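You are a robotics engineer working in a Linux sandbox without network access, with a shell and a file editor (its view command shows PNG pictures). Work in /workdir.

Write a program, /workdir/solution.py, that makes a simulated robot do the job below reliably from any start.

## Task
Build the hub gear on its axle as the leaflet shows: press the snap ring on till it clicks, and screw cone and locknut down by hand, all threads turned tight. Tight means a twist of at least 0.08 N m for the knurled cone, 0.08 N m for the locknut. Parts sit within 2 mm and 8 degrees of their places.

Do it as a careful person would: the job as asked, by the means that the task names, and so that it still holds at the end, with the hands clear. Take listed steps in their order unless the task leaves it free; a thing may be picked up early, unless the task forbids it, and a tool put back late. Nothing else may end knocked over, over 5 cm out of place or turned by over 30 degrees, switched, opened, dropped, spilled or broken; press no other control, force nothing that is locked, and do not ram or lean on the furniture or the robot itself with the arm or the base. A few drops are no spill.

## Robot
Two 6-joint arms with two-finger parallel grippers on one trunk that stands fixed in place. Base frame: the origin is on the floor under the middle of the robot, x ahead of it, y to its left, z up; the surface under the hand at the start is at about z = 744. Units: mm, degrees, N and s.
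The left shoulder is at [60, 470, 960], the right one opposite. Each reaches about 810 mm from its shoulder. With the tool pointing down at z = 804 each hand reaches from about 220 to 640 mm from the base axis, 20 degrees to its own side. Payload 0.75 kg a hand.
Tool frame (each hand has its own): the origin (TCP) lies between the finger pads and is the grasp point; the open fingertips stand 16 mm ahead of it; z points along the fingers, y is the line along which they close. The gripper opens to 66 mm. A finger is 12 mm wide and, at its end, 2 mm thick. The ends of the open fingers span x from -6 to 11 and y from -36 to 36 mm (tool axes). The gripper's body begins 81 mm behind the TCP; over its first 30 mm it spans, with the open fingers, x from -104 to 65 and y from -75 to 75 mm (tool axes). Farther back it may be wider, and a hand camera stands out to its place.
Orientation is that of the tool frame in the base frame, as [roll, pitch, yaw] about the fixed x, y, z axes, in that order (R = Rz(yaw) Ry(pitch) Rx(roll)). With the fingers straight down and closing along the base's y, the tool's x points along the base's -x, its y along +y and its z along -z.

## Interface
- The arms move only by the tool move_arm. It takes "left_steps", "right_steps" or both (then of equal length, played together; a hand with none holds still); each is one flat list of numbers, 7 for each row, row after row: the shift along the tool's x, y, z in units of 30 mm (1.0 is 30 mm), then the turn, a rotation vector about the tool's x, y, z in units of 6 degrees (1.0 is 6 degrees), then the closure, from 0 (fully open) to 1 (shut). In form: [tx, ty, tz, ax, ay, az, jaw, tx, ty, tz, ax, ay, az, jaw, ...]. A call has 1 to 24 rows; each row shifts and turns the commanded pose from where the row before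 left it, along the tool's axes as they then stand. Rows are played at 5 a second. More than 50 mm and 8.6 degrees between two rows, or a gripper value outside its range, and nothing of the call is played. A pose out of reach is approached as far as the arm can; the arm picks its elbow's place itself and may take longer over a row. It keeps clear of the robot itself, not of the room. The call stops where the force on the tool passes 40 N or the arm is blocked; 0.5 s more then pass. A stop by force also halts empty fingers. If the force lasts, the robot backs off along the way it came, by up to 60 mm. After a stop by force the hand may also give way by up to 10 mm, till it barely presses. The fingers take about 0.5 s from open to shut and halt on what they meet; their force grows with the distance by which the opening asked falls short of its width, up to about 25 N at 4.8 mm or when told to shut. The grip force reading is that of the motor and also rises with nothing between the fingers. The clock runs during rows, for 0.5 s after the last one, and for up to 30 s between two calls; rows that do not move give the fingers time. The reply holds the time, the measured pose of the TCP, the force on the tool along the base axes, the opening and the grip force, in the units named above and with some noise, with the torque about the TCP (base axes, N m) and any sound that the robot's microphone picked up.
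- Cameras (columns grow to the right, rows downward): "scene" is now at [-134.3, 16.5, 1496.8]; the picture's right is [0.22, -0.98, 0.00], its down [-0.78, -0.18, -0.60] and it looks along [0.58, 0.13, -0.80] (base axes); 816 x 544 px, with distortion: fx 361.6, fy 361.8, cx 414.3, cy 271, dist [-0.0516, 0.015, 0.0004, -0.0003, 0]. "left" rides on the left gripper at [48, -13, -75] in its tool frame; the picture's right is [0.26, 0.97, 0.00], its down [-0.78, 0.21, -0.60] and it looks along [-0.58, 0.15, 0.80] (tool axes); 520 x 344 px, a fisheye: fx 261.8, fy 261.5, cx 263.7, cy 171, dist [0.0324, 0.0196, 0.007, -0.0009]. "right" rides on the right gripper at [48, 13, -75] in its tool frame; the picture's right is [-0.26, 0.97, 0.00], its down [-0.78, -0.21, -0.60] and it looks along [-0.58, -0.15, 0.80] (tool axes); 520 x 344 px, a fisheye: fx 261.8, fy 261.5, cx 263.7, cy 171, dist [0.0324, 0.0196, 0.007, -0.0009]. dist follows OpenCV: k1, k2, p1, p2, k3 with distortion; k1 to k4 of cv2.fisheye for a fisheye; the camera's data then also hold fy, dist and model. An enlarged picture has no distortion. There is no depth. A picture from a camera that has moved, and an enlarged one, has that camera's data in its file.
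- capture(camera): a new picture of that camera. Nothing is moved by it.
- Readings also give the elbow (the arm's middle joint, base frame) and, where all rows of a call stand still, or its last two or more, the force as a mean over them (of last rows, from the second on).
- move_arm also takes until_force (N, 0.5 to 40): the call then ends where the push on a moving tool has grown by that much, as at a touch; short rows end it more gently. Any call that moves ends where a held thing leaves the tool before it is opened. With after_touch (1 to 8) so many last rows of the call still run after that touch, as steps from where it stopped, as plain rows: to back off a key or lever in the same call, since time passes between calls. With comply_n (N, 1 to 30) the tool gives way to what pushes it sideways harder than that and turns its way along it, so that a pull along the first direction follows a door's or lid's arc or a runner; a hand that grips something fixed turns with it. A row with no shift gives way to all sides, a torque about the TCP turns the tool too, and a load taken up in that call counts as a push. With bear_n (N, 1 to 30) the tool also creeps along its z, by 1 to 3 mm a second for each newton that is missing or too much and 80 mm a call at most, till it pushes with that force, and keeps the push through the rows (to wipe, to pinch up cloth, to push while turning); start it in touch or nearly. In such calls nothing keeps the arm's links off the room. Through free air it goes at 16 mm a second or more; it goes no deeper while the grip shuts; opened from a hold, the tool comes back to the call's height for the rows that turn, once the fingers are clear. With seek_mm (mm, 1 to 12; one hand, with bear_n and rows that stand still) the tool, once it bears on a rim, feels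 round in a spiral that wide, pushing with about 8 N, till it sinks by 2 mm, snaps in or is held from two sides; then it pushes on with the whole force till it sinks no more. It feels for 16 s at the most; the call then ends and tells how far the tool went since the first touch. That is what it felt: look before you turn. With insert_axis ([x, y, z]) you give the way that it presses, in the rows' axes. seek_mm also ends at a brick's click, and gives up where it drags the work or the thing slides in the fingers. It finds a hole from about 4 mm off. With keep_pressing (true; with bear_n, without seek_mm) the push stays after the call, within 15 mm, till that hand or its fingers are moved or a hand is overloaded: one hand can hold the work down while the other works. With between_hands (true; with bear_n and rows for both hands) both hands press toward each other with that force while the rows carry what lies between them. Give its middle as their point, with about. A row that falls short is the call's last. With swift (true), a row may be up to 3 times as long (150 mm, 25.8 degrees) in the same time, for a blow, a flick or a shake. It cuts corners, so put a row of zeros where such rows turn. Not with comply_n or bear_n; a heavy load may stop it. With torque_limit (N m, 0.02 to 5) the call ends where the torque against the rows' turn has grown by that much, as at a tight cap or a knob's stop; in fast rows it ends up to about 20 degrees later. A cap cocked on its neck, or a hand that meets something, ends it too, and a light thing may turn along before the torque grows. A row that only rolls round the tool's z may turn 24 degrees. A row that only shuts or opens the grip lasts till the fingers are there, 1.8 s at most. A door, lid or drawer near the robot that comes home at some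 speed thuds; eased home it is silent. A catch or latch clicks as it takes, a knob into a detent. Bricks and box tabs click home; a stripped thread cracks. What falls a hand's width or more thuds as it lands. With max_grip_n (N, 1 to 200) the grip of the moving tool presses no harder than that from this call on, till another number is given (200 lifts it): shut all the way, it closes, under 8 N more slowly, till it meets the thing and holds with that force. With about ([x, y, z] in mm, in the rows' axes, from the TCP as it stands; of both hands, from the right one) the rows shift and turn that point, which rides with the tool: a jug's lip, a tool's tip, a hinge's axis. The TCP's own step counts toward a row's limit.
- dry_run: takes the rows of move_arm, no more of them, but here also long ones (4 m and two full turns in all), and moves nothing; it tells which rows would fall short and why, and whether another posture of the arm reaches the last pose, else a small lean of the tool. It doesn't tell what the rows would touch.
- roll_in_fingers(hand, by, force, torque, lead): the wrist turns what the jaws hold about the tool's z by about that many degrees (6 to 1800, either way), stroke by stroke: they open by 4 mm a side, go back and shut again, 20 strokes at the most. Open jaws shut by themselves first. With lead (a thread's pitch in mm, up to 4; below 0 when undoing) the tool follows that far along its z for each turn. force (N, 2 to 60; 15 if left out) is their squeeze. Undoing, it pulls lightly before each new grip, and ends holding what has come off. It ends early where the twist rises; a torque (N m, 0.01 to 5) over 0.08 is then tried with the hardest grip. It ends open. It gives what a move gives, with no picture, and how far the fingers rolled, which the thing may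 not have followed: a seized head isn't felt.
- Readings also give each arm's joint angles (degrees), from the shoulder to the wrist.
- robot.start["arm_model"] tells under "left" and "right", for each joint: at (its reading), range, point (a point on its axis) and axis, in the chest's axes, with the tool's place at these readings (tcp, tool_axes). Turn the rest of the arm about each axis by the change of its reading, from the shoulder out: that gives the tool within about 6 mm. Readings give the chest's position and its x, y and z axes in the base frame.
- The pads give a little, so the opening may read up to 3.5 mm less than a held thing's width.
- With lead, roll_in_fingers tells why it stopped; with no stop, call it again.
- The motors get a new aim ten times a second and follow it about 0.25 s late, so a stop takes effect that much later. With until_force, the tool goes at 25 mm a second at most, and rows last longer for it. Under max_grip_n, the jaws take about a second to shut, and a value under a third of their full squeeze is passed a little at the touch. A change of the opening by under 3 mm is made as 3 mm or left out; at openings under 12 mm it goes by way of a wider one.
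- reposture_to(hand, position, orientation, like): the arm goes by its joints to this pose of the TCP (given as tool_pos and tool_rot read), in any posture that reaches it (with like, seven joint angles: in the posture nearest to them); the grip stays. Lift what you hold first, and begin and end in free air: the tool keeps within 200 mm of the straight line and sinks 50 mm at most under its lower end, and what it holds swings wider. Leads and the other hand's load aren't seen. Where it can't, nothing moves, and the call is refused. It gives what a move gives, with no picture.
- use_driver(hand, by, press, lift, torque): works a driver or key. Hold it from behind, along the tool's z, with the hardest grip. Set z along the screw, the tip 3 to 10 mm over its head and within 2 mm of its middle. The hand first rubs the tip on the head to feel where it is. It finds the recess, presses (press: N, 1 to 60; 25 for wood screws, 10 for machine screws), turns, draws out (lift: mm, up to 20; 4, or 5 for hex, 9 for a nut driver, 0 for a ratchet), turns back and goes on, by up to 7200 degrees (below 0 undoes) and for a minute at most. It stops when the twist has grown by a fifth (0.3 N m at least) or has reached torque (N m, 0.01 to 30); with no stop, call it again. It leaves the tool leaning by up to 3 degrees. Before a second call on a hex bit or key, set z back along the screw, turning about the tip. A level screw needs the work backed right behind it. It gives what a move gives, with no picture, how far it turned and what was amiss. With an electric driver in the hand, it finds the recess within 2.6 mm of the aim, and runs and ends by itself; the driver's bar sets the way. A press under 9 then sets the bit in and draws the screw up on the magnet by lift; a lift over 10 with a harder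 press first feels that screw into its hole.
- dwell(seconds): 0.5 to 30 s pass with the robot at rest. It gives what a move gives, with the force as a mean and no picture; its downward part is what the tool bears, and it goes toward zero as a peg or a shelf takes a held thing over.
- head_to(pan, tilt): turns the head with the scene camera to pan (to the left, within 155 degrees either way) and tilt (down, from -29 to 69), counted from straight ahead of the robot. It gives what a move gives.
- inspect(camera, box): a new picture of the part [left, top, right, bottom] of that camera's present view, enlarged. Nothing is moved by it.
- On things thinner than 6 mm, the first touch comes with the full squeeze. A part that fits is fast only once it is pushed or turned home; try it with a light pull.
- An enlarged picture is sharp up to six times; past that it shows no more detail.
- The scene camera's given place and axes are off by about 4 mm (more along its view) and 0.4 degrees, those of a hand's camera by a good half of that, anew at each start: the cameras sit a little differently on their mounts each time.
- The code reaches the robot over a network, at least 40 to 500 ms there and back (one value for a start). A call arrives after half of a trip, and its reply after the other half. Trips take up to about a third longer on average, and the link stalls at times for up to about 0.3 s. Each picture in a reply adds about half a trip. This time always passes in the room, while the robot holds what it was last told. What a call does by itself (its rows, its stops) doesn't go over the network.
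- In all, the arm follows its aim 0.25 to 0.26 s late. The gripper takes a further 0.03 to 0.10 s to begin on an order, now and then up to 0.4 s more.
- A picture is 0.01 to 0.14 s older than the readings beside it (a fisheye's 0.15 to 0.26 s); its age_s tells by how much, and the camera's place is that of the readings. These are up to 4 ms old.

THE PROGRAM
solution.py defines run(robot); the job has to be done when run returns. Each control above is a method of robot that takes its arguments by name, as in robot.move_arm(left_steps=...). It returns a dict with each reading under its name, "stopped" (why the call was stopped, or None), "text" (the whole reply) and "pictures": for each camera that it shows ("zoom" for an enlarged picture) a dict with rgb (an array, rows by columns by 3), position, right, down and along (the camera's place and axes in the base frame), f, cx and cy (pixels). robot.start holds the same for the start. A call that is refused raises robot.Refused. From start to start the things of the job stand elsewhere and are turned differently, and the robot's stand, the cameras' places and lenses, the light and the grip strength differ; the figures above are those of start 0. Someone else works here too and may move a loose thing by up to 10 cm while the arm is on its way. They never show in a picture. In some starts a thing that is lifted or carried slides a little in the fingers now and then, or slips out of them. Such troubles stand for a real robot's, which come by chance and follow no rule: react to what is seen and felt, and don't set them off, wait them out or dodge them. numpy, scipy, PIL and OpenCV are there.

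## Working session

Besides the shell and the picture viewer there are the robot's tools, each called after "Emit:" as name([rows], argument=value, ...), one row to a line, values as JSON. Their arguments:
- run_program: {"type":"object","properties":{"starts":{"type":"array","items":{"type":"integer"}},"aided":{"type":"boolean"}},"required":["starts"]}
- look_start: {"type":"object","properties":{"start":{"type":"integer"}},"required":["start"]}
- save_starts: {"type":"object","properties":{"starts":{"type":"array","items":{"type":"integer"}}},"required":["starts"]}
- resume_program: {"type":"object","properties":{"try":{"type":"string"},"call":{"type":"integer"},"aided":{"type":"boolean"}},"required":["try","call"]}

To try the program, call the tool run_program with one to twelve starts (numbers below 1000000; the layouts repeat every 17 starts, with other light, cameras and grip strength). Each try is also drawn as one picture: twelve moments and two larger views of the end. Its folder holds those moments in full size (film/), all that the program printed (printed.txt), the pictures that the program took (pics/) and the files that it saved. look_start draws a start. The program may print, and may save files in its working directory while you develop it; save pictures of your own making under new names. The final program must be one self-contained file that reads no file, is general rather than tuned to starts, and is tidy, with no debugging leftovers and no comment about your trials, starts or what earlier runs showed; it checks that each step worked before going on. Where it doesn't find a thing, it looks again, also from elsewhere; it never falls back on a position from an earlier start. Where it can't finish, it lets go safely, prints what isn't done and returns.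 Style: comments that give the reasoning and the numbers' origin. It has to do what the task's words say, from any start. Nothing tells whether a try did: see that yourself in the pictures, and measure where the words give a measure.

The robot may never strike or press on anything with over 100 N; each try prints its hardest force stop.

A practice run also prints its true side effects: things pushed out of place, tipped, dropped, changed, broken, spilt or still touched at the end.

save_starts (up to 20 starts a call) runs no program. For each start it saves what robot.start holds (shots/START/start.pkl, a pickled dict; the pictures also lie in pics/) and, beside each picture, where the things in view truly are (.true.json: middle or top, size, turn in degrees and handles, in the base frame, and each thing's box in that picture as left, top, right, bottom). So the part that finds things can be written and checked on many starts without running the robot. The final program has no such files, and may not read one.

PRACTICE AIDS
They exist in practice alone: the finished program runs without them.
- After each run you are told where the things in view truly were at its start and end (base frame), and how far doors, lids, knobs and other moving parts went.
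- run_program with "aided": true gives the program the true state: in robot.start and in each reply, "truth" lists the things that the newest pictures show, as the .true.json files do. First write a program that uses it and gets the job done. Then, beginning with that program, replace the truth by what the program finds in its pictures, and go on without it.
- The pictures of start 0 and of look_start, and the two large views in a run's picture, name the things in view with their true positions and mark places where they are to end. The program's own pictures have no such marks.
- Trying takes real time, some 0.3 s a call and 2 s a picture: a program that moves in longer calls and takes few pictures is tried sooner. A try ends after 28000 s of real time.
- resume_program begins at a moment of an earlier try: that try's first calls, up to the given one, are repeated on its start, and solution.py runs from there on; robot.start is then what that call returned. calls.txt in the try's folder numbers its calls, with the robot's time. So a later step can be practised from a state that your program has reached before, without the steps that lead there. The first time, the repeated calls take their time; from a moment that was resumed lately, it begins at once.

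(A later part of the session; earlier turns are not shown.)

```bash
cd /workdir; cat src/55_* src/60_*
```

```text
# ---------------------------------------------------------------------------------------------
# Finding things. Colour says where a thing might be; its edges decide whether it is there.
# ---------------------------------------------------------------------------------------------

# Log ratios red/green and green/blue, and log brightness, all relative to the mat, so that the
# light and the camera's cast drop out: mean and spread, measured on the kit.
TONES = {"mat": ((0, 0, -0.15), (0.06, 0.09, 0.35)), "steel": ((-0.2, -0.26, 0.3), (0.07, 0.09, 0.35)),
         "black": ((-0.19, -0.29, -1.1), (0.13, 0.17, 0.4)), "blue": ((-0.6, -0.65, -0.4), (0.2, 0.2, 0.5)),
         "brass": ((0, 0.6, 0), (0.12, 0.3, 0.45)), "bronze": ((0.35, 0.55, -0.25), (0.14, 0.3, 0.4))}


def level_grid(frame, xs, ys, z, step):
    x, y = np.meshgrid(np.arange(*xs, step), np.arange(*ys, step), indexing="ij")
    return apply(frame, np.stack([x, y, 0 * x + z], -1))


def tone_maps(view, axle):
    """For each tone, how likely each pixel of a wide view is to have it."""
    pixels = view.project(level_grid(axle, *MAT, 0, 4).reshape(-1, 3))
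    pixels = pixels[view.inside(pixels)]
    if len(pixels) < 50:
        return None
    rgb = cv2.GaussianBlur(view.rgb, (0, 0), 1.0) + 6
    colours = view.sample(pixels, rgb)
    brown = colours[(colours[:, 0] > 1.1 * colours[:, 1]) & (colours[:, 1] > 1.15 * colours[:, 2])]
    if len(brown) < 50:
        return None
    d = np.log(rgb / np.median(brown, 0))
    features = np.dstack([d[..., 0] - d[..., 1], d[..., 1] - d[..., 2], d.mean(2)])
    likes = {name: np.exp(-0.5 * (((features - mean) / scatter) ** 2).sum(2)).astype(np.float32)
             for name, (mean, scatter) in TONES.items()}
    total = sum(likes.values()) + 0.01
    return {name: like / total for name, like in likes.items()}


def find_axle(view):
    """The axle stand is the teal plate that has the bare axle on it and brown mat around it."""
    r, g, b = np.moveaxis(np.log(cv2.GaussianBlur(view.rgb, (0, 0), 1.5) + 6), 2, 0)
    _, _, stats, middles = cv2.connectedComponentsWithStats(((g - r > 0.2) & (b - r > 0.35)).astype(np.uint8))
    best = (0.45, None)
    for area, middle in zip(stats[1:, cv2.CC_STAT_AREA], middles[1:]):
        point = view.on_level(middle, TABLE)
        if not 600 < area / view.scale(point) ** 2 < 12000:
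            continue
        around = view.project([point + polar(65, a) for a in range(0, 360, 10)])
        red, green, _ = np.median(view.sample(around, view.rgb), 0)
        if red > 1.08 * green:
            T = slide(view, AXLE, [pose(point, rot_z(a)) for a in range(-40, 41, 4)], 25, shrink=1)
            T[:3, 3] = view.on_level(view.project(T[:3, 3]), TABLE)
            T = refine([(view, ())], AXLE, T, spread(10, 0.3, 4, 0.01), reaches=(3, 2, 2)).T
            score = agreement(view, AXLE, T)
            if score > best[0]:
                best = (score, pose(T[:3, 3], rot_z(yaw_of(T))))
    return best[1]


def resting_poses(kind, point, axle, doubt):
    """The ways in which a part can rest near a point: on the mat, on its peg, or leaning on a peg."""
    poses = [pose([point[0], point[1], axle[2, 3]])]
    for owner, x, y, radius, seat, _, _ in PEGS:
        peg = apply(axle, [x, y, 0])
        way = poses[0][:3, 3] - peg
        if owner is kind and norm(way) < doubt + 8 + 1.5 * seat:
            poses.append(pose(peg + seat * UP))
        if radius - doubt < norm(way) < radius + kind.radius + doubt and kind not in SLIM:
            lean = min(math.atan2(seat, norm(way) - radius + kind.radius) / DEG, 25)
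            poses.append(turned(poses[0], lean * np.cross(UP, unit(way)), poses[0][:3, 3] + kind.radius * unit(way)))
    return poses


def can_rest(kind, T, axle):
    """A part that lies level is either centred on its peg or clear of all pegs."""
    on_peg, through_peg = False, False
    for owner, x, y, radius, *_ in PEGS:
        way = T[:3, 3] - apply(axle, [x, y, 0])
        on_peg |= owner is kind and norm(way[:2]) < 4
        through_peg |= norm(way[:2]) < radius + 0.4 * kind.radius
    return lean_of(T) > 4 or (on_peg if T[2, 3] > axle[2, 3] + 2.5 else not through_peg)


def yawed(kind, poses, step=1.5):
    """Each of the poses in so many yaws that the part's rim moves by about `step` mm between them."""
    count = max(4, round(kind.period * DEG * kind.radius / step)) if kind.period else 1
    return [T @ pose(rotation=rot_z(k * kind.period / count)) for T in poses for k in range(count)]


def twists(kind, T, span, step=0.6):
    """T in yaws up to a span to either side, the part's rim moving by `step` mm between them."""
    angle = step / kind.radius / DEG
    count = round(min(span, kind.period / 2) / angle)
    return [T @ pose(rotation=rot_z(k * angle)) for k in sorted(range(-count, count + 1), key=abs)]


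def lock_on(view, shape, guesses, reach, hiders, prior, place=None):
    """The pose of a shape in a close-up, first coarsely, then finely. The prior draws it toward the
    place where it is expected, or else toward the best guess."""
    T = slide(view, shape, guesses, reach, hiders, shrink=max(2, round(view.scale(guesses[0][:3, 3]) / 4)))
    expected = T if place is None else pose(place[:3, 3], T[:3, :3])
    return refine([(view, hiders)], shape, T, prior, expected, reaches=(7, 5, 4, 3, 2, 2)).T


def likeliest(view, shape, T, rivals, hiders):
    """T, unless a rival pose fits clearly better. Points that fall within a third of a mm count as
    one, or a pose would win by piling its edges up on one edge of the picture."""
    def merit(other):
        scores, pixels = matches(view, shape, other, hiders)
        apart = np.linalg.norm(pixels[:, None] - pixels, axis=2) / view.scale(T[:3, 3])
        return ((scores - CHANCE) / np.exp(-(3 * apart) ** 2).sum(1)).sum()

    rival = max(rivals, key=merit)
    return rival if merit(rival) > 1.15 * merit(T) + 3 else T


def by_lugs(view, kind, T, hiders):
    """The sprocket's 13 teeth look alike; only its lugs tell which is which."""
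    turns = [T @ pose(rotation=rot_z(k * 360 / 13)) for k in range(13 if kind is SPROCKET else 1)]
    return max(turns, key=lambda T: evidence(view, kind.shape, T, hiders))


def ring_filter(inner, outer):
    """Responds with 1 to a ring of one tone whose hole and surroundings have other tones."""
    r = np.hypot(*np.mgrid[-1:1:(2 * int(outer + 6) + 1) * 1j, -1:1:(2 * int(outer + 6) + 1) * 1j]) * int(outer + 6)
    ring, rest = (r >= inner) & (r <= outer), ((r > outer + 2.5) & (r < outer + 6)) | (r < inner - 3)
    return (ring / ring.sum() - rest / rest.sum()).astype(np.float32)


def spot(view, axle, kinds, hiders=()):
    """Candidates for parts of these kinds in a wide view, as (merit, kind, pose)."""
    tones, found = tone_maps(view, axle), []
    if tones is None:
        return found
    shrink = max(1, round(view.scale(view.on_level(view.size / 2, TABLE)) / 2.5))
    for kind in kinds:
        inner, outer, z = kind.face
        grid = level_grid(axle, *(np.add(span, (-50, 50)) for span in MAT), z + 3, 1.0)
        pixels = view.project(grid)
        # A glint can wash out a part's own tone; it is then at least unlike the mat.
        likeness = np.maximum(tones[kind.tone], 0.4 * (1 - tones["mat"]))
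        top = view.sample(pixels, likeness)[..., 0] * view.inside(pixels, 0)
        response = cv2.filter2D(top, -1, ring_filter(inner, outer), borderType=cv2.BORDER_CONSTANT)
        response *= view.inside(pixels, 0.8 * outer * view.scale(axle[:3, 3]))
        for _ in range(12 if kind is PIN else kind.count + 3):
            cell = np.unravel_index(response.argmax(), response.shape)
            colour = float(response[cell])
            if colour < 0.2:
                break
            cv2.circle(response, (int(cell[1]), int(cell[0])), int(outer + 4), 0, -1)
            T = locate(view, kind, view.on_level(pixels[cell], axle[2, 3] + z), axle, hiders, 5, shrink)
            found.append((agreement(view, kind.shape, T, hiders) + 0.4 * colour, kind, T))
    return found


def locate(view, kind, point, axle, hiders, doubt, shrink):
    """The best pose of a part that rests within `doubt` mm of a point."""
    best = (-1.0, pose(point))
    for rest in resting_poses(kind, point, axle, doubt):
        T = slide(view, kind.shape, yawed(kind, [rest], 2.5), doubt, hiders, shrink=shrink)
        T = slide(view, kind.shape, twists(kind, T, 1.3 / kind.radius / DEG), 1.5, hiders, shrink=shrink)
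        T[:3, 3] = view.on_level(view.project(T[:3, 3]), rest[2, 3])
        flat = lean_of(rest) < 1
        prior = spread(3, 0.2 if kind in SLIM else 1 if flat else 4, 8, 0.5 if flat else 1)
        T = refine([(view, hiders)], kind.shape, T, prior, reaches=np.array([3, 2, 1.5]) * shrink).T
        T = by_lugs(view, kind, T, hiders)
        score = agreement(view, kind.shape, T, hiders) - 0.2 * (not can_rest(kind, T, axle))
        if score > best[0]:
            best = (score, T)
    return best[1]


def settled(kind, R, point, floor):
    """The pose of a part in an attitude, with its middle over a point, resting on a level."""
    T = pose(rotation=R)
    return shifted(T, np.append((point - kind.middle(T))[:2], floor - kind.lowest(T)))


def second_best(scores):
    """One picture can deceive, so of several views it takes two to show a thing."""
    return np.sort(scores, 0)[-min(len(scores), 2)]


def bar_contrast(view, hiders, grid, step, yaws):
    """For each yaw and each point of a level grid, how much bluer a pin's footprint is there than
    all that lies around it (a log ratio)."""
    pixels, free = view.project(grid), np.ones(grid.shape[:2], bool)
    for shape, place, grow in hiders:
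        back = inverse(place)
        hidden = shape.hides(apply(back, grid.reshape(-1, 3)), apply(back, view.camera[:3, 3]), grow)
        free &= ~hidden.reshape(free.shape)
    blue = cv2.GaussianBlur(np.log(view.sample(pixels, view.rgb)[..., 2] + 10), (0, 0), 1.1 / step)
    contrasts = []
    for yaw in yaws:
        R = rot_z(yaw)[:2, :2]
        on, off = (np.array([np.roll(blue, (R @ place / step).round().astype(int), (0, 1)) for place in places])
                   for places in ([(u, 0) for u in (-7, -2.4, 2.4, 7)], [*rectangle(6, 5), (13, 0), (-13, 0)]))
        contrasts.append((on.mean(0) + on.min(0) - off.mean(0) - off.max(0)) / 2 * (free & view.inside(pixels)))
    return contrasts


def lying_pin(sights, point, floors, doubt, step=0.4):
    """A lying pin mirrors the lamps in stripes that mislead the edges, but it shows as a bar of a
    contrast of 0.6 to 0.9. Its end toward the robot counts as its top, the easier way to stand it up."""
    best, yaws = (0.0, pose(point)), np.arange(0, 180, 12 * step)
    for floor in floors:
        middle = np.append(point[:2], floor + PIN.radius)
        grid = level_grid(pose(middle), *[(-doubt - 15, doubt + 15)] * 2, 0, step)
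        contrast = second_best([bar_contrast(*sight, grid, step, yaws) for sight in sights])
        contrast *= np.linalg.norm(grid - middle, axis=2) < doubt
        k, *cell = np.unravel_index(contrast.argmax(), contrast.shape)
        if contrast.max() > best[0]:
            way = min((shoulder - point for shoulder in SHOULDERS.values()), key=norm)
            yaw = yaws[k] + 90 * np.sign(polar(1, yaws[k]) @ way)
            best = (float(contrast.max()), settled(PIN, rot_z(yaw) @ ON_SIDE, grid[tuple(cell)], floor))
    return best


def fallen_poses(view, hiders, kind, point, floors, doubt):
    """The likeliest poses of a part that has come down near a point: level, leaning any way, or toppled."""
    leans = [np.eye(3)] + [rot(lean * polar(1, a)) for lean in (13, 26, 39) for a in range(0, 360, 45)]
    shrink, found = max(2, round(view.scale(point) / 2.5)), []

    def fit(guesses, reach):
        T = slide(view, kind.shape, guesses, reach, hiders, shrink=shrink)
        T[:3, 3] = view.on_level(view.project(T[:3, 3]), guesses[0][2, 3])
        return refine([(view, hiders)], kind.shape, T, spread(3, 5, 8, 3), reaches=(10, 8, 6, 4, 3, 2)).T

    for floor in floors:
        # The larger parts are nearly round, so a few yaws find them; all are tried on the best poses.
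        groups = [yawed(kind, [settled(kind, R, point, floor)], 2.5)[:6 if kind.radius > 9 else None] for R in leans]
        groups += [[settled(kind, rot_z(a) @ R, point, floor) for a in range(0, 360, 10)] for R in kind.falls]
        found += [fit(guesses, doubt) for guesses in groups]
    found.sort(key=lambda T: -evidence(view, kind.shape, T, hiders))
    return [by_lugs(view, kind, fit([T] + yawed(kind, [T], 1), 1), hiders) for T in found[:6]]


def triangulate(sights, first, shape, T):
    """A pose that was seen in one view, moved along the line of sight to where the others see it."""
    ray = unit(T[:3, 3] - first.camera[:3, 3])
    poses = [slide(view, shape, [shifted(T, depth * ray) for depth in range(-14, 15, 2)], 1.5, hiders, shrink=3)
             for view, hiders in sights if view is not first]
    return [refine(sights, shape, other, spread(3, 8, 8), reaches=(10, 8, 6, 4, 3)).T for other in poses] or [T]


def support(view, hiders, shape, T):
    """The evidence for a pose, and its agreement if hidden edges count as matched by chance. Two
    views disagree by some tenths of a mm, so the pose may shift by that."""
    T = refine([(view, hiders)], shape, T, spread(0.5, 1, 1), reaches=(4, 3, 2)).T
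    total = evidence(view, shape, T, hiders)
    return total, CHANCE + total / len(view.visible(shape, T)[0])


def locate_fallen(sights, kind, point, floors, doubt, fits=lambda T: True):
    """The best pose of a fallen part in one or more (view, hiders) pairs, among those that fit in
    where they are. Returns its evidence, its agreement (0 if there is none) and the pose."""
    found = []
    levels = np.linspace(min(floors) + 3, max(floors) - 3, int(np.ptp(floors) / 13) + 1) if len(floors) > 1 else floors
    for first, hiders in sights[:2]:
        for guess in fallen_poses(first, hiders, kind, point, levels, doubt):
            for T in triangulate(sights, first, kind.shape, guess):
                totals, scores = zip(*(support(*sight, kind.shape, T) for sight in sights))
                found.append((sum(totals), second_best(scores), T))
    if kind is PIN:
        contrast, T = lying_pin(sights, point, floors, doubt)
        found.append((110 * contrast * len(sights), contrast - 0.05, T))  # a pin shows about 110 edge points
    return max((f for f in found if f[1] > 0.48 and kind.lowest(f[2]) > TABLE - 8 and fits(f[2])),
               key=lambda f: f[0], default=(0.0, 0.0, None))


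def changes(view, before):
    """Which pixels differ between two pictures from the same place."""
    now, then = (np.log(cv2.GaussianBlur(v.rgb, (0, 0), 1.2) + 10) for v in (view, before))
    return np.abs(now - then - np.median(now - then, (0, 1))).max(2) > 0.2


def footprint(view, points):
    """The pixels that the hull of these points covers."""
    mask = np.zeros(view.size[::-1], np.uint8)
    return cv2.fillConvexPoly(mask, cv2.convexHull(view.project(points).round().astype(np.int32)), 1) > 0


def strays(view, before, bench):
    """The places at which something has appeared that is neither mat nor a known thing, largest first."""
    tones = tone_maps(view, bench.axle)
    mask = changes(view, before) & (tones is not None and tones["mat"] < 0.5)
    things = [apply(part.T, part.kind.rims * [1.15, 1.15, 1.1]) for part in bench.known()]
    things += [apply(bench.axle, [[x, y, z] + polar(radius + 1, a)
                                  for a in range(0, 360, 30) for z in (0, max(seat, top))])
               for _, x, y, radius, seat, _, top in PEGS]
    for points in things:
        mask &= ~footprint(view, points)
    scale = view.scale(bench.axle[:3, 3])
    mask = cv2.morphologyEx(mask.astype(np.uint8), cv2.MORPH_CLOSE, np.ones((int(3 * scale) + 1,) * 2))
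    boxes = sorted(cv2.connectedComponentsWithStats(mask)[2][1:], key=lambda box: -box[4])
    return [view.on_level([x + w / 2, y + h / 2], bench.axle[2, 3] + 4)
            for x, y, w, h, area in boxes if area > 25 * scale ** 2]


# ---------------------------------------------------------------------------------------------
# The bench as it is known, and the choice of grips that keep the hand clear of all that is on it.
# ---------------------------------------------------------------------------------------------

TILTS = np.arange(-178, 180, 6)  # of the hand in the part's frame; the large ones are for toppled parts
MOST_LEAN = 51  # beyond this the hand's camera or its motor would meet the mat, but for a tall part
PLATFORM = (180, 838)  # the front edge (x) and top (z) of the plate that the arms stand on
AXLE_POSTS = [(0, 0, 44, 5), (0, 0, 22.6, 24), (0, 0, 13.1, 25.5), (0, 0, 9.4, SUN_TOP), (0, 0, AXLE_RADIUS, AXLE_TOP)]


@cache
def hand_points(width):
    """Points on the outside of the hand at this opening (tool frame), from its outlines in pictures."""
    points = []
    levels = np.array([(-74, -22, 24, 8, 28), (-48, -26, 34, 6.6, 28), (-30, -18, 24, 4.4, 24), (0, -8, 13.4, 1.5, 10),
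                       (16.2, -1.4, 8.7, 0, 1.6)])
    for z in (16.2, 14, 11, 8, 4, 0, -5, -10, -16, -23, -30, -39, -48, -60, -72):
        x0, x1, inner, outer = (np.interp(z, levels[:, 0], levels[:, k]) for k in range(1, 5))
        for y in (inner, outer):
            points += [(x, side * (width / 2 + y), z)
                       for x in np.linspace(x0, x1, int((x1 - x0) / 6) + 3) for side in (-1, 1)]
    for xs, ys, z in (((-22, 22), (-77, 77), -75), ((37, 70), (-24, 24), -65), ((70, 70), (-24, 24), -90),
                      ((-110, -45), (-25, 25), -90), ((-110, -110), (-25, 25), -130)):
        points += [(x, y, z) for x in np.arange(xs[0], xs[1] + 1, 11) for y in np.arange(ys[0], ys[1] + 1, 9.6)]
    return np.array(points)


def opening_for(width, gap=5.0):
    """Below 12 mm the jaws would go by way of a wider opening anyway."""
    return float(np.clip(width + 2 * gap, 14, OPENING))


def grip_pose(kind, grip, tilt):
    """The tool's pose in the part's frame. A tilted finger is put on with its lower corner, the
    more so on a thin part."""
    R = hand_rotation(grip.bearing, tilt, 0, grip.slope)
    corner = np.clip(tilt / 10, -2.5, 2.5) * (1.4 if kind.height < 4 else abs(tilt) < 30)
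    return pose([*grip.point, kind.tip] - R @ (PADS + [corner, 0, -grip.past]), R)


@cache
def grip_poses(kind):
    return np.array([[grip_pose(kind, grip, tilt) for tilt in TILTS] for grip in kind.grips])


class Part:
    def __init__(self, kind):
        self.kind, self.T, self.seat = kind, None, None  # no pose while it is held or lost

    @property
    def built(self):
        return self.seat is not None


class Bench:
    def __init__(self, axle):
        self.axle = axle
        self.parts = [Part(kind) for kind in KINDS for _ in range(kind.count)]

    def known(self, but=None):
        return [p for p in self.parts if p.T is not None and p is not but]

    def family(self, part):
        """A part with all that is built onto it."""
        borne = [other for other in self.known() if other.built and other.seat.host is part]
        return [part] + [p for other in borne for p in self.family(other)]

    def move(self, part, T):
        change = T @ inverse(part.T)
        for member in self.family(part):
            member.T = change @ member.T

    def hiders(self, view, point, radius, but=()):
        """The things that may stand between a camera and what lies within a radius of a point."""
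        eye = view.camera[:3, 3]

        def near(middle, size):
            t = np.clip((middle - eye) @ (point - eye) / norm(point - eye) ** 2, 0, 1)
            return norm(eye + t * (point - eye) - middle) < size + radius

        things = [(p.kind.shape, p.T, 0.3) for p in self.known()
                  if p not in but and near(p.T[:3, 3], p.kind.radius + p.kind.height)]
        return things + [(AXLE, self.axle, 0.3)] * bool(near(apply(self.axle, [0, 0, 50]), 75))

    def posts(self, but=None):
        rows = [(*apply(self.axle, [x, y, 0])[:2], r, self.axle[2, 3] + top) for x, y, r, top in AXLE_POSTS]
        for _, x, y, radius, seat, stub, top in PEGS:
            at = apply(self.axle, [x, y, 0])
            rows += [(*at[:2], radius, at[2] + seat), (*at[:2], stub, at[2] + top)]
        for p in self.known(but):
            slope, rise = math.sin(lean_of(p.T) * DEG), abs(p.T[2, 2])
            for x, y, r, top in p.kind.posts:
                at = apply(p.T, [x, y, top / 2])
                rows.append((*at[:2], r + top / 2 * slope + 1.5 * (not p.built), at[2] + top / 2 * rise + r * slope))
        return np.array(rows)

    def clearance(self, points, but=None):
        """For each set of points, its least distance from anything. Grazing a top does less harm than
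        running into a side, and heights are known well, so a mm above a top counts as three."""
        points = np.asarray(points, np.float32)
        local = (points - self.axle[:3, 3]) @ self.axle[:3, :3]
        x, y, z = np.moveaxis(local, -1, 0)
        least = 2 * z + 1
        least = np.minimum(least, (165 + 0.55 * z - x) / 1.15)  # the leaflets lean back by 30 degrees
        least = np.minimum(least, np.maximum(y - MAT[1][0] + 30, z - 25))  # the other kit, to the right
        least = np.minimum(least, np.maximum(points[..., 0] - PLATFORM[0], points[..., 2] - PLATFORM[1]))
        low, high = points.reshape(-1, 3).min(0) - 10, points.reshape(-1, 3).max(0) + 10
        for px, py, r, top in self.posts(but):
            if low[0] - r < px < high[0] + r and low[1] - r < py < high[1] + r and top > low[2]:
                near = points[..., 2] < top + 5
                x, y, z = points[near].T
                least[near] = np.minimum(least[near], np.maximum(np.hypot(x - px, y - py) - r, 2 * (z - top) + 1))
        return least.min(-1)

    def inside(self, kind, T):
        """Whether a part at T would lie in the room that a known thing takes up."""
        points = apply(T, kind.shape.edges(1e4 * UP)[0])
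        return any(shape.holds(apply(inverse(place), points)).mean() > 0.2 or
                   shape is kind.shape and norm((place - T)[:3, 3]) < 4 for shape, place in
                   [(AXLE, self.axle)] + [(p.kind.shape, p.T) for p in self.known()])

    def over_axle(self, tools):
        """For tool poses, whether the axle would reach into the wrist or the gripper's motor."""
        axle = apply(self.axle, [[0, 0, z] for z in range(60, int(AXLE_TOP) + 9, 8)])
        x, y, z = np.moveaxis((axle - tools[..., None, :3, 3]) @ tools[..., :3, :3], -1, 0)
        return ((z < -90) & (np.abs(y) < 40) & (x < 60) & (x > np.where(z < -140, -55, -118))).any(-1)

    def grip_costs(self, arms, part, T, rise=40.0, lifts=(0, 2.5), gap=5.0, care=1.0):
        """How bad each (arm, grip, tilt) is for a part that stands at T, and by how much the hand
        has to stay higher for it. The hand has to be able to rise straight up from there."""
        kind = part.kind
        tools = shifted(T, max(0, self.axle[2, 3] - kind.lowest(T)) * UP) @ grip_poses(kind)
        lean = np.arccos(np.clip(-tools[..., 2, 2], -1, 1)) / DEG
        risen = tools + pose([0, 0, rise]) - np.eye(4)
        rooms = np.array([np.minimum(arm.room(tools), arm.room(risen)) for arm in arms])
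        cost, lift = np.full(tools.shape[:2], np.inf), np.zeros(tools.shape[:2])
        widths = np.array([grip.width for grip in kind.grips])[:, None]
        # The fingers close about level, or they would wring the part.
        slopes = np.abs(np.arcsin(tools[..., 2, 1]) / DEG) - np.array([abs(grip.slope) for grip in kind.grips])[:, None]
        steep = lean < MOST_LEAN + 10 * (kind in (DRIVER, SNAP_RING) and lean_of(T) > 45)
        for width in np.unique(widths):
            use = (rooms.max(0) > 0) & (widths == width) & steep & (slopes < 25) & ~self.over_axle(tools)
            if not use.any():
                continue
            hand = np.vstack([hand_points(width), hand_points(opening_for(width, gap))[:140]])
            cloud = hand @ np.swapaxes(tools[use][:, :3, :3], 1, 2) + tools[use][:, None, :3, 3]
            for height in lifts:
                clear = self.clearance(cloud + height * UP, part)
                new = np.where(clear > 1, 5 / np.clip(clear, 1, 10) + 0.25 * height, np.inf)
                lift[use] = np.where(new < cost[use], height, lift[use])
                cost[use] = np.minimum(new, cost[use])
        # The axle should not stand between the camera and the part.
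        sight, to_axle = (tools @ pose([48, 0, -75]))[..., :2, 3] - T[:2, 3], self.axle[:2, 3] - T[:2, 3]
        along = np.clip((sight @ to_axle) / (sight ** 2).sum(-1), 0, 0.6)[..., None]
        hidden = (np.linalg.norm(along * sight - to_axle, axis=-1) < 11) & (norm(to_axle) > 11)
        # A stretched arm lands less precisely: to 0.3 mm at an elbow angle of 70, to 1 mm at 35.
        stretch = np.array([np.nan_to_num(75 - joints(arm.side, tools)[..., 2]).clip(0) / 30 for arm in arms])
        cost = cost + 8 / (np.clip(rooms, 0, 30) + 3) + (lean / 31) ** 2 + 8 * np.abs(tools[..., 2, 1])
        # A part may squirt out of a makeshift grip, above all when it has toppled.
        cost = cost + (20 if lean_of(T) > 45 else 3) * np.array([grip.makeshift for grip in kind.grips])[:, None]
        return np.where(rooms > 0, cost + care * (stretch ** 2 + hidden) / 2, np.inf), lift

    def free_spots(self, part):
        """Places on the mat where a part can be laid, each with the room around it."""
        spots = level_grid(self.axle, *(np.add(span, (1, -1) * np.array(part.kind.radius + 6)) for span in MAT), 0, 7)
        spots, posts = spots.reshape(-1, 3), self.posts(part)
        gaps = (np.linalg.norm(spots[:, None, :2] - posts[:, :2], axis=2) - posts[:, 2]).min(1) - part.kind.radius
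        return [(spot, gap) for spot, gap in zip(spots, gaps) if gap > 4]
```

```bash
cd /workdir; cat src/70_*; cat dev/dbg.py; cat dev/sumry.py
```

```text
# ---------------------------------------------------------------------------------------------
# Moving about and keeping track of the parts.
# ---------------------------------------------------------------------------------------------

CRUISE = TABLE + AXLE_TOP + 22  # nothing that the hand has or holds travels lower than this


class Cell:
    """The robot at the bench: it travels, looks, and knows where the parts are."""

    def __init__(self, robot):
        self.robot = robot
        self.arms = [Arm(robot, side) for side in SHOULDERS]
        self.bench = self.scene = self.scene_fix = None
        self.first_views = []  # the head's pictures of the untouched bench, to tell later what has changed
        self.refuted = []  # (kind, place) where a close look found no such part

    def start(self):
        for arm in self.arms:
            arm.jump(arm.rest_pose)
        calibration = Calibration(self.arms, self.seek_axle())
        for arm in self.arms:
            self.bench = Bench(calibration.axle)
            seen = 0
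            for k, T in enumerate(calibration.viewpoints(arm)):
                self.travel(arm, T, rest=4)
                if sum(a is arm for a, _ in calibration.fingers) < 1 + (k > 2):
                    calibration.see_fingers(arm)
                seen += calibration.see_stand(arm)
                calibration.solve()
            if seen < 4:
                raise Trouble(f"the {arm.side} hand's camera does not make out the axle stand")
            print(arm.side, arm.errors, calibration.axle[:3, 3], np.abs(calibration.left).max())  #dbg
            self.park(arm)
        self.bench = Bench(calibration.axle)
        self.stands = [(a.side, q, T) for a, q, T in calibration.stands], [(a.side, T) for a, T in calibration.fingers]  #dbg
        self.align_head()
        self.survey()

    def face(self, point):
        way = point - self.robot.start["pictures"]["scene"]["position"]
        reply = self.robot.head_to(pan=heading(way), tilt=min(69, heading([norm(way[:2]), -way[2]])))
        self.scene = reply["pictures"].get("scene") or self.robot.capture(camera="scene")["pictures"]["scene"]
        self.scene_fix = np.eye(4)

    def scene_view(self, points):
        box = box_around(self.scene, self.scene_fix @ camera_pose(self.scene), points, 2)
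        picture = self.robot.inspect(camera="scene", box=box)["pictures"]["zoom"]
        return View(picture, self.scene_fix @ camera_pose(picture))

    def seek_axle(self):
        """Look over all of the bench that the arms can reach, the middle first."""
        for y in (0, 300, -300):
            self.face(np.array([450, y, TABLE]))
            axle = find_axle(self.scene_view([[450 + a, y + b, TABLE] for a, b in rectangle(260, 310)]))
            if axle is not None:
                self.face(axle[:3, 3])
                return axle
        raise Trouble("the axle stand was not found")

    def raised(self, arm, T, height=CRUISE):
        """The pose over T with all of the hand above a height. Where that is too far off, the hand
        leans outward."""
        points = arm.outline(OPENING)
        out = unit((T[:3, 3] - SHOULDERS[arm.side]) * [1, 1, 0])
        least = min(28, np.nan_to_num(joints(arm.side, T)[2], nan=28) - 0.1)
        for lean in range(0, 60, 2):
            high = turned(T, lean * np.cross(out, UP), apply(T, PADS))
            high = shifted(high, max(0, height - apply(high, points)[:, 2].min()) * UP)
            if joints(arm.side, high)[2] > least:
                return high
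        raise Trouble("a pose is out of reach")

    def ascent(self, arm, T):
        """Joint readings from a pose up to cruising height."""
        lowest = apply(T, arm.outline(OPENING))[:, 2].min()
        heights = np.linspace(lowest, CRUISE, max(int((CRUISE - lowest) / 20), 0) + 2)
        return [arm.readings_for(self.raised(arm, T, height)) for height in heights]

    def travel(self, arm, goal, opening=None, rest=2):
        """Up to cruising height, across by the joints, and straight down."""
        path, down = self.ascent(arm, arm.wanted)[1:], self.ascent(arm, goal)[::-1]
        start, end = path[-1], down[0]
        length = norm(arm.true_pose(start)[:3, 3] - arm.true_pose(end)[:3, 3])
        count = int(max((np.abs(end - start) / [4, 4, 4, 8, 8, 8]).max(), length / 35)) + 1
        across = [arm.readings_for(self.raised(arm, arm.true_pose(start + (end - start) * k / count)))
                  for k in range(count + 1)]
        if opening and self.bench.clearance(apply(arm.wanted, hand_points(opening))) < 7:
            arm.go(path, rest=0)  # there is no room to open the fingers down here
            path = []
        # The arm cuts corners, so it pauses at both.
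        arm.go(path + across + down, opening, rest)
        if arm.astray():
            arm.jump(goal)

    def park(self, arm):
        if norm(arm.tool[:3, 3] - arm.rest_pose[:3, 3]) > 30:
            self.travel(arm, arm.rest_pose, rest=0)

    def take(self, arm):
        """Clear the space for this arm."""
        for other in self.arms:
            if other is not arm:
                self.park(other)

    def forget(self, part, why):
        self.refuted.append((part.kind, part.kind.middle(part.T)))
        part.T = None
        raise Trouble(why)

    def distrust(self, kind, T):
        """A find has to fit the better, the more often one in that place has come to nothing."""
        return 0.1 * sum(k is kind and norm(place - kind.middle(T)) < 8 for k, place in self.refuted)

    def taken(self, kind, T):
        return any(norm((p.kind.middle(p.T) - kind.middle(T))[:2]) < 0.8 * (p.kind.radius + kind.radius)
                   for p in self.bench.known())

    def note(self, found):
        """Give the best of the candidates to the parts whose places are not known. Pins and pawls come
        last, since a corner of a larger part can look like one."""
        for merit, kind, T in sorted(found, key=lambda f: (f[1] in SLIM, -f[0])):
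            lost = [p for p in self.bench.parts if p.kind is kind and p.T is None]
            on_stand = np.abs(apply(inverse(self.bench.axle), kind.middle(T))[:2]).max() < 32
            merit -= self.distrust(kind, T)
            if lost and merit > {PIN: 0.88, PLANET: 0.68}.get(kind, 0.82) and not self.taken(kind, T) and not on_stand:
                lost[0].T = T
                print(f'   found {kind.name} {merit:.2f}', apply(inverse(self.bench.axle), T[:3, 3]), round(yaw_of(T)), round(lean_of(T)))  #dbg

    def missing(self):
        return [kind for kind in KINDS if any(p.kind is kind and p.T is None for p in self.bench.parts)]

    def align_head(self):
        """Correct the head camera's given pose, so that it sees the axle where the hands do."""
        axle = self.bench.axle
        view = self.scene_view(apply(axle, [[x, y, z] for x, y in rectangle(50, 50) for z in (0, 110)]))
        T = slide(view, AXLE, [axle], 25, shrink=1)
        T = refine([(view, ())], AXLE, T, spread(8, 0.3, 0.6, 5), axle, reaches=(3, 2, 2)).T
        self.scene_fix = axle @ inverse(T)

    def standing(self):
        return [(AXLE, self.bench.axle, 0.5)] + [(p.kind.shape, p.T, 0.5) for p in self.bench.known()]

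    def visit(self, point, distance, tried=()):
        """Bring a hand's camera to where it has a clear view of a point, some 45 degrees from the
        places that have been tried. Returns that arm, or None if the point is too far off."""
        best = (np.inf, None, None)
        for arm, tilt, roll, more in product(self.arms, range(-20, 45, 10), range(-135, 136, 45), (0, 40, 80)):
            R = hand_rotation(heading(point - SHOULDERS[arm.side]), tilt, roll)
            T = viewpoint(arm, R, point, distance + more)
            eye = (T @ arm.mount())[:3, 3]
            cost = 1 - unit(eye - point)[2] + more / 100 + abs(roll) / 1000 + 1 / max(arm.room(T), 0.1)
            cost += sum(5 * max(unit(eye - point) @ unit(other - point) - 0.7, 0) for other in tried)
            if arm.room(T) > 2 and cost < best[0] and self.bench.clearance(apply(T, hand_points(OPENING))) > 15:
                cost += 2 * any(shape.hides(apply(inverse(place), [point + 8 * unit(eye - point)]),
                                            apply(inverse(place), eye), 3)[0] for shape, place, _ in self.standing())
                best = (cost, arm, T) if cost < best[0] and not self.bench.over_axle(T) else best
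        if best[1] is not None:
            self.take(best[1])
            self.travel(best[1], best[2], OPENING)
        return best[1]

    def examine(self, point, floors, doubt, looks=2):
        """Look from several sides for a missing part, in any attitude, on these levels around a point."""
        bench, sights, found = self.bench, [], []
        size = doubt + max(math.hypot(kind.radius, kind.height / 2) for kind in self.missing())
        for _ in range(looks):
            arm = self.visit(point, 120 + size / 2, [view.camera[:3, 3] for view, _ in sights])
            view = arm and arm.look(point, size)
            if view is not None:
                sights.append((view, bench.hiders(view, point, size) + [arm.fingers(1)]))
                dump('examine', arm, view, self.missing()[0], pose(point), sights[-1][1], (floors, doubt, [k.name for k in self.missing()]))  #dbg
        for kind in self.missing() if sights else ():
            # What is wide enough to go over the axle can also stay hanging on it.
            hangs = [bench.axle[2, 3] + AXLE_TOP - 8] * (looks > 2 and kind.radius > 9.5)
            best = locate_fallen(sights, kind, point, [*floors, *hangs], doubt, lambda T: not bench.inside(kind, T))
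            found.append((*best, kind))
        print('   examine', point, [(k.name, round(e), round(s, 2), round(lean_of(T)), k.middle(T).round()) for e, s, T, k in found if s])  #dbg
        for view, hiders in sights: show('examine', view, [(k.shape, T, hiders) for e, s, T, k in found if s])  #dbg
        for _, score, T, kind in sorted(found, key=lambda f: -f[0]):
            if score and score - self.distrust(kind, T) > 0.48:
                next(p for p in bench.parts if p.kind is kind and p.T is None).T = T
                return

    def sweep(self):
        """Go over the mat and its borders with the hands' cameras, for what the head does not see.
        Returns the places where something may lie that has toppled, the likeliest first."""
        bench, hints = self.bench, []
        for x, y in product((-160, -20, 110), (0, 140, -140)):
            point = apply(bench.axle, [x, y, 0])
            arm = self.missing() and self.visit(point, 270)
            view = arm and arm.look([point + polar(130, a) for a in range(0, 360, 45)], 1)
            if view:
                hiders = self.standing() + [arm.fingers(2)]
                found = spot(view, bench.axle, self.missing(), hiders)
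                self.note(found)
                if PIN in self.missing():
                    contrast, T = lying_pin([(view, hiders)], point, [point[2]], 140, 1.0)
                    found.append((2 * contrast, PIN, T))
                hints += [(merit, kind.middle(T)) for merit, kind, T in found
                          if merit > 0.55 and not self.taken(kind, T)]
                show('search', view, [(p.kind.shape, p.T) for p in bench.known()])  #dbg
        return [place for _, place in sorted(hints, key=lambda hint: -hint[0])[:8]]

    def survey(self):
        """Find the parts that are missing or have moved: first from the head, then with the hands."""
        bench, floor = self.bench, self.bench.axle[2, 3]
        for arm in self.arms:
            self.park(arm)
        boxes = [(x - 20, y, 122, 142) for x, y in rectangle(85, 105)] + [(-20, 0, 300, 450)]
        views = [self.scene_view(apply(bench.axle, [[x + a, y + b, 5] for a, b in rectangle(*half)]))
                 for x, y, *half in boxes]
        pairs, self.first_views = list(zip(views, self.first_views)), self.first_views or views
        places = []
        for view, before in pairs[:4]:
            changed = changes(view, before)
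            for part in bench.known():
                patch = changed[footprint(view, apply(part.T, part.kind.rims))]
                if not part.built and patch.size > 40 and patch.mean() > 0.25:
                    places.append(part.kind.middle(part.T))
                    part.T = None
        lost = [p for p in bench.parts if p.T is None]
        print('   lost', [p.kind.name for p in lost])  #dbg
        self.note([found for view in views[:4] for found in spot(view, bench.axle, self.missing(), self.standing())])
        # What has moved may have fallen, so the head's guess only tells where to look.
        for part in lost:
            if pairs and part.T is not None:
                places.insert(0, part.kind.middle(part.T))
                part.T = None
        for view, before in pairs: show('change', View(dict(rgb=view.rgb * (0.5 + 0.5 * changes(view, before)[..., None]), f=1, cx=0, cy=0), np.eye(4)))  #dbg
        examined = []

        def search(places):
            for place in places:
                near = examined + [p.kind.middle(p.T) for p in lost if p.T is not None]
                if self.missing() and all(norm((place - other)[:2]) > 11 for other in near) and place[2] < floor + 30:
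                    examined.append(place)
                    self.examine(place, floor + np.array([-4, 0, 4]), 14)  # the table, the mat, or a peg

        search(places)
        # The hub is a likely place, as parts are held over it the longest.
        top = max([floor + 30] + [p.T[2, 3] + p.kind.height for p in bench.known() if p.built])
        if pairs and self.missing():
            self.examine(apply(bench.axle, [0, 0, top - floor]), np.arange(top, top - 22, -2), 32, 3)
        search([place for view, before in pairs for place in strays(view, before, bench)[:4]])
        search(self.sweep())
        print('   missing', [k.name for k in self.missing()])  #dbg


import pickle, os, time
np.set_printoptions(suppress=True,linewidth=200,precision=2)
LOG=[]
def overlay(view,items,scale=1,gain=1.0):
    im=np.clip(view.rgb[:,:,::-1]*gain,0,255).astype(np.uint8).copy()
    if scale!=1: im=cv2.resize(im,None,fx=scale,fy=scale,interpolation=cv2.INTER_CUBIC)
    cols=[(0,255,0),(255,0,255),(0,255,255),(0,0,255),(255,255,0)]
    for i,it in enumerate(items):
        shape,T=it[:2]; others=it[2] if len(it)>2 else ()
        p,t,_=view.visible(shape,T,others)
        for u,v in view.project(p):
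            if abs(u)<5000 and abs(v)<5000: cv2.circle(im,(int(round(((u+.5)*scale-.5)*16)),int(round(((v+.5)*scale-.5)*16))),12,cols[i%5],-1,cv2.LINE_AA,4)
    return im
def grid(ims,cols,w=None):
    if w: ims=[cv2.resize(i,(w,int(w*i.shape[0]/i.shape[1])),interpolation=cv2.INTER_AREA if w<i.shape[1] else cv2.INTER_CUBIC) for i in ims]
    H=max(i.shape[0] for i in ims); W=max(i.shape[1] for i in ims)
    ims=[cv2.copyMakeBorder(i,0,H-i.shape[0],0,W-i.shape[1],0) for i in ims]
    while len(ims)%cols: ims.append(ims[0]*0)
    return np.vstack([np.hstack(ims[i:i+cols]) for i in range(0,len(ims),cols)])
def label(im,s,y=14):
    cv2.putText(im,s,(3,y),0,0.45,(0,0,0),3); cv2.putText(im,s,(3,y),0,0.45,(0,255,255),1); return im
_N=[0]
def show(name,view,items=(),text=''):
    if view is None or not os.path.exists('pics') and 'runs' not in os.getcwd(): return
    os.makedirs('dbg',exist_ok=True); _N[0]+=1
    cv2.imwrite('dbg/%03d_%s.jpg'%(_N[0],name.replace(' ','-')),label(overlay(view,items,gain=1.15),text,30),[1,88])
    return _N[0]

class Counted:
    """wraps the robot: counts calls so that checkpoints know their call number"""
    def __init__(s,r,n=0): s._r=r; s.n=n; s.start=r.start; s.Refused=r.Refused
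    def __getattr__(s,name):
        f=getattr(s._r,name)
        def g(**k):
            s.n+=1; return f(**k)
        return g
class _P(pickle.Pickler):
    def persistent_id(s,o):
        if isinstance(o,Counted): return ('robot',)
        if isinstance(o,Kind): return ('kind',o.name)
        if isinstance(o,type) and o.__name__ in globals() and globals()[o.__name__] is o and o.__module__==Kind.__module__: return ('class',o.__name__)
        if isinstance(o,Grip):
            for k in KINDS:
                for i,g in enumerate(k.grips):
                    if g is o: return ('grip',k.name,i)
def checkpoint(robot,obj,name):
    os.makedirs('ck',exist_ok=True)
    with open(f'ck/{name}.pkl','wb') as f: _P(f).dump((robot.n,robot.start['pictures'],obj))
    print(f'== checkpoint {name} call {robot.n}')
def restore(robot,path):
    class U(pickle.Unpickler):
        def persistent_load(s,p):
            if p[0]=='robot': return robot
            if p[0]=='class': return globals()[p[1]]
            k=[k for k in KINDS if k.name==p[1]][0]
            return k if p[0]=='kind' else k.grips[p[2]]
    n,pics,obj=U(open(path,'rb')).load(); robot.n=n; robot.start=dict(robot.start,pictures=pics); return obj
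_print=print
def print(*a,**k):
    """dev builds: indented lines go to log.txt only"""
    if os.getcwd()!='/workdir':
        with open('log.txt','a') as f: _print(*a,**k,file=f)
        if not (a and isinstance(a[0],str) and a[0].startswith(('Trouble','Not','Done','RESULT'))): return
        t=a[0].replace('; the commanded pose is now the measured one','').replace('Trouble: ','T: ')[:120]
        if t.startswith('T: '):
            if t in LOG or 'dropped' in t: return
            LOG.append(t)
        a=(t,)+a[1:]
    _print(*a,**k)
def dump(tag,arm,view,kind,T,hiders,truez=None):
    """keeps what is needed to redo a fit offline"""
    def nm(s):
        if s is AXLE: return 'axle'
        for k in KINDS:
            if k.shape is s: return k.name
        return ('fingers',arm.width+1.3*(arm.part is not None))
    with open('fits.pkl','ab') as f:
        pickle.dump(dict(tag=tag,png=cv2.imencode('.png',view.rgb.astype(np.uint8))[1],side=arm.side,camera=view.camera,f=view.f,centre=view.centre,kind=kind.name,T=T,hiders=[(nm(s),P,g) for s,P,g in hiders],truez=truez,tool=arm.tool,width=arm.width),f)
BEGAN=time.time()
import sys,glob,re
# compact per-part summary of runs
for d in sorted(glob.glob(f'/workdir/runs/{sys.argv[1]}_start*')):
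    L=open(d+'/log.txt').read().split('\n'); out=[]; cur=None
    for l in L:
        if m:=re.match(r'  pick (.*) (left|right) cost (\S+) b (\d+) tilt (\S+)',l): cur=[m[1].split()[-1] if 'ring' not in m[1] and 'gear' not in m[1] else m[1].replace(' ',''),m[2][0],0,'']; out.append(cur)
        elif 'attempt' in l and cur: cur[2]+=1
        elif (m:=re.match(r'    check .* score (\S+) \[\s*\S+\s+\S+\s+(\S+)',l)) and cur: cur[3]=f'({m[1][1:]},{float(m[2]):.1f})'
        elif re.match(r'Trouble|NOT SEATED|  turn|\w*Error|<run_path>|Not done|Done',l): out.append('<'+l.replace('Trouble: ','').replace('. Looking at the bench again.','').replace('; the commanded pose is now the measured one','').strip()[:110]+'>')
    print(d.split('/')[-1],' '.join(o if isinstance(o,str) else f'{o[0]}:{o[1]}{o[2]}'+(o[3] if len(sys.argv)>2 else '') for o in out))
```

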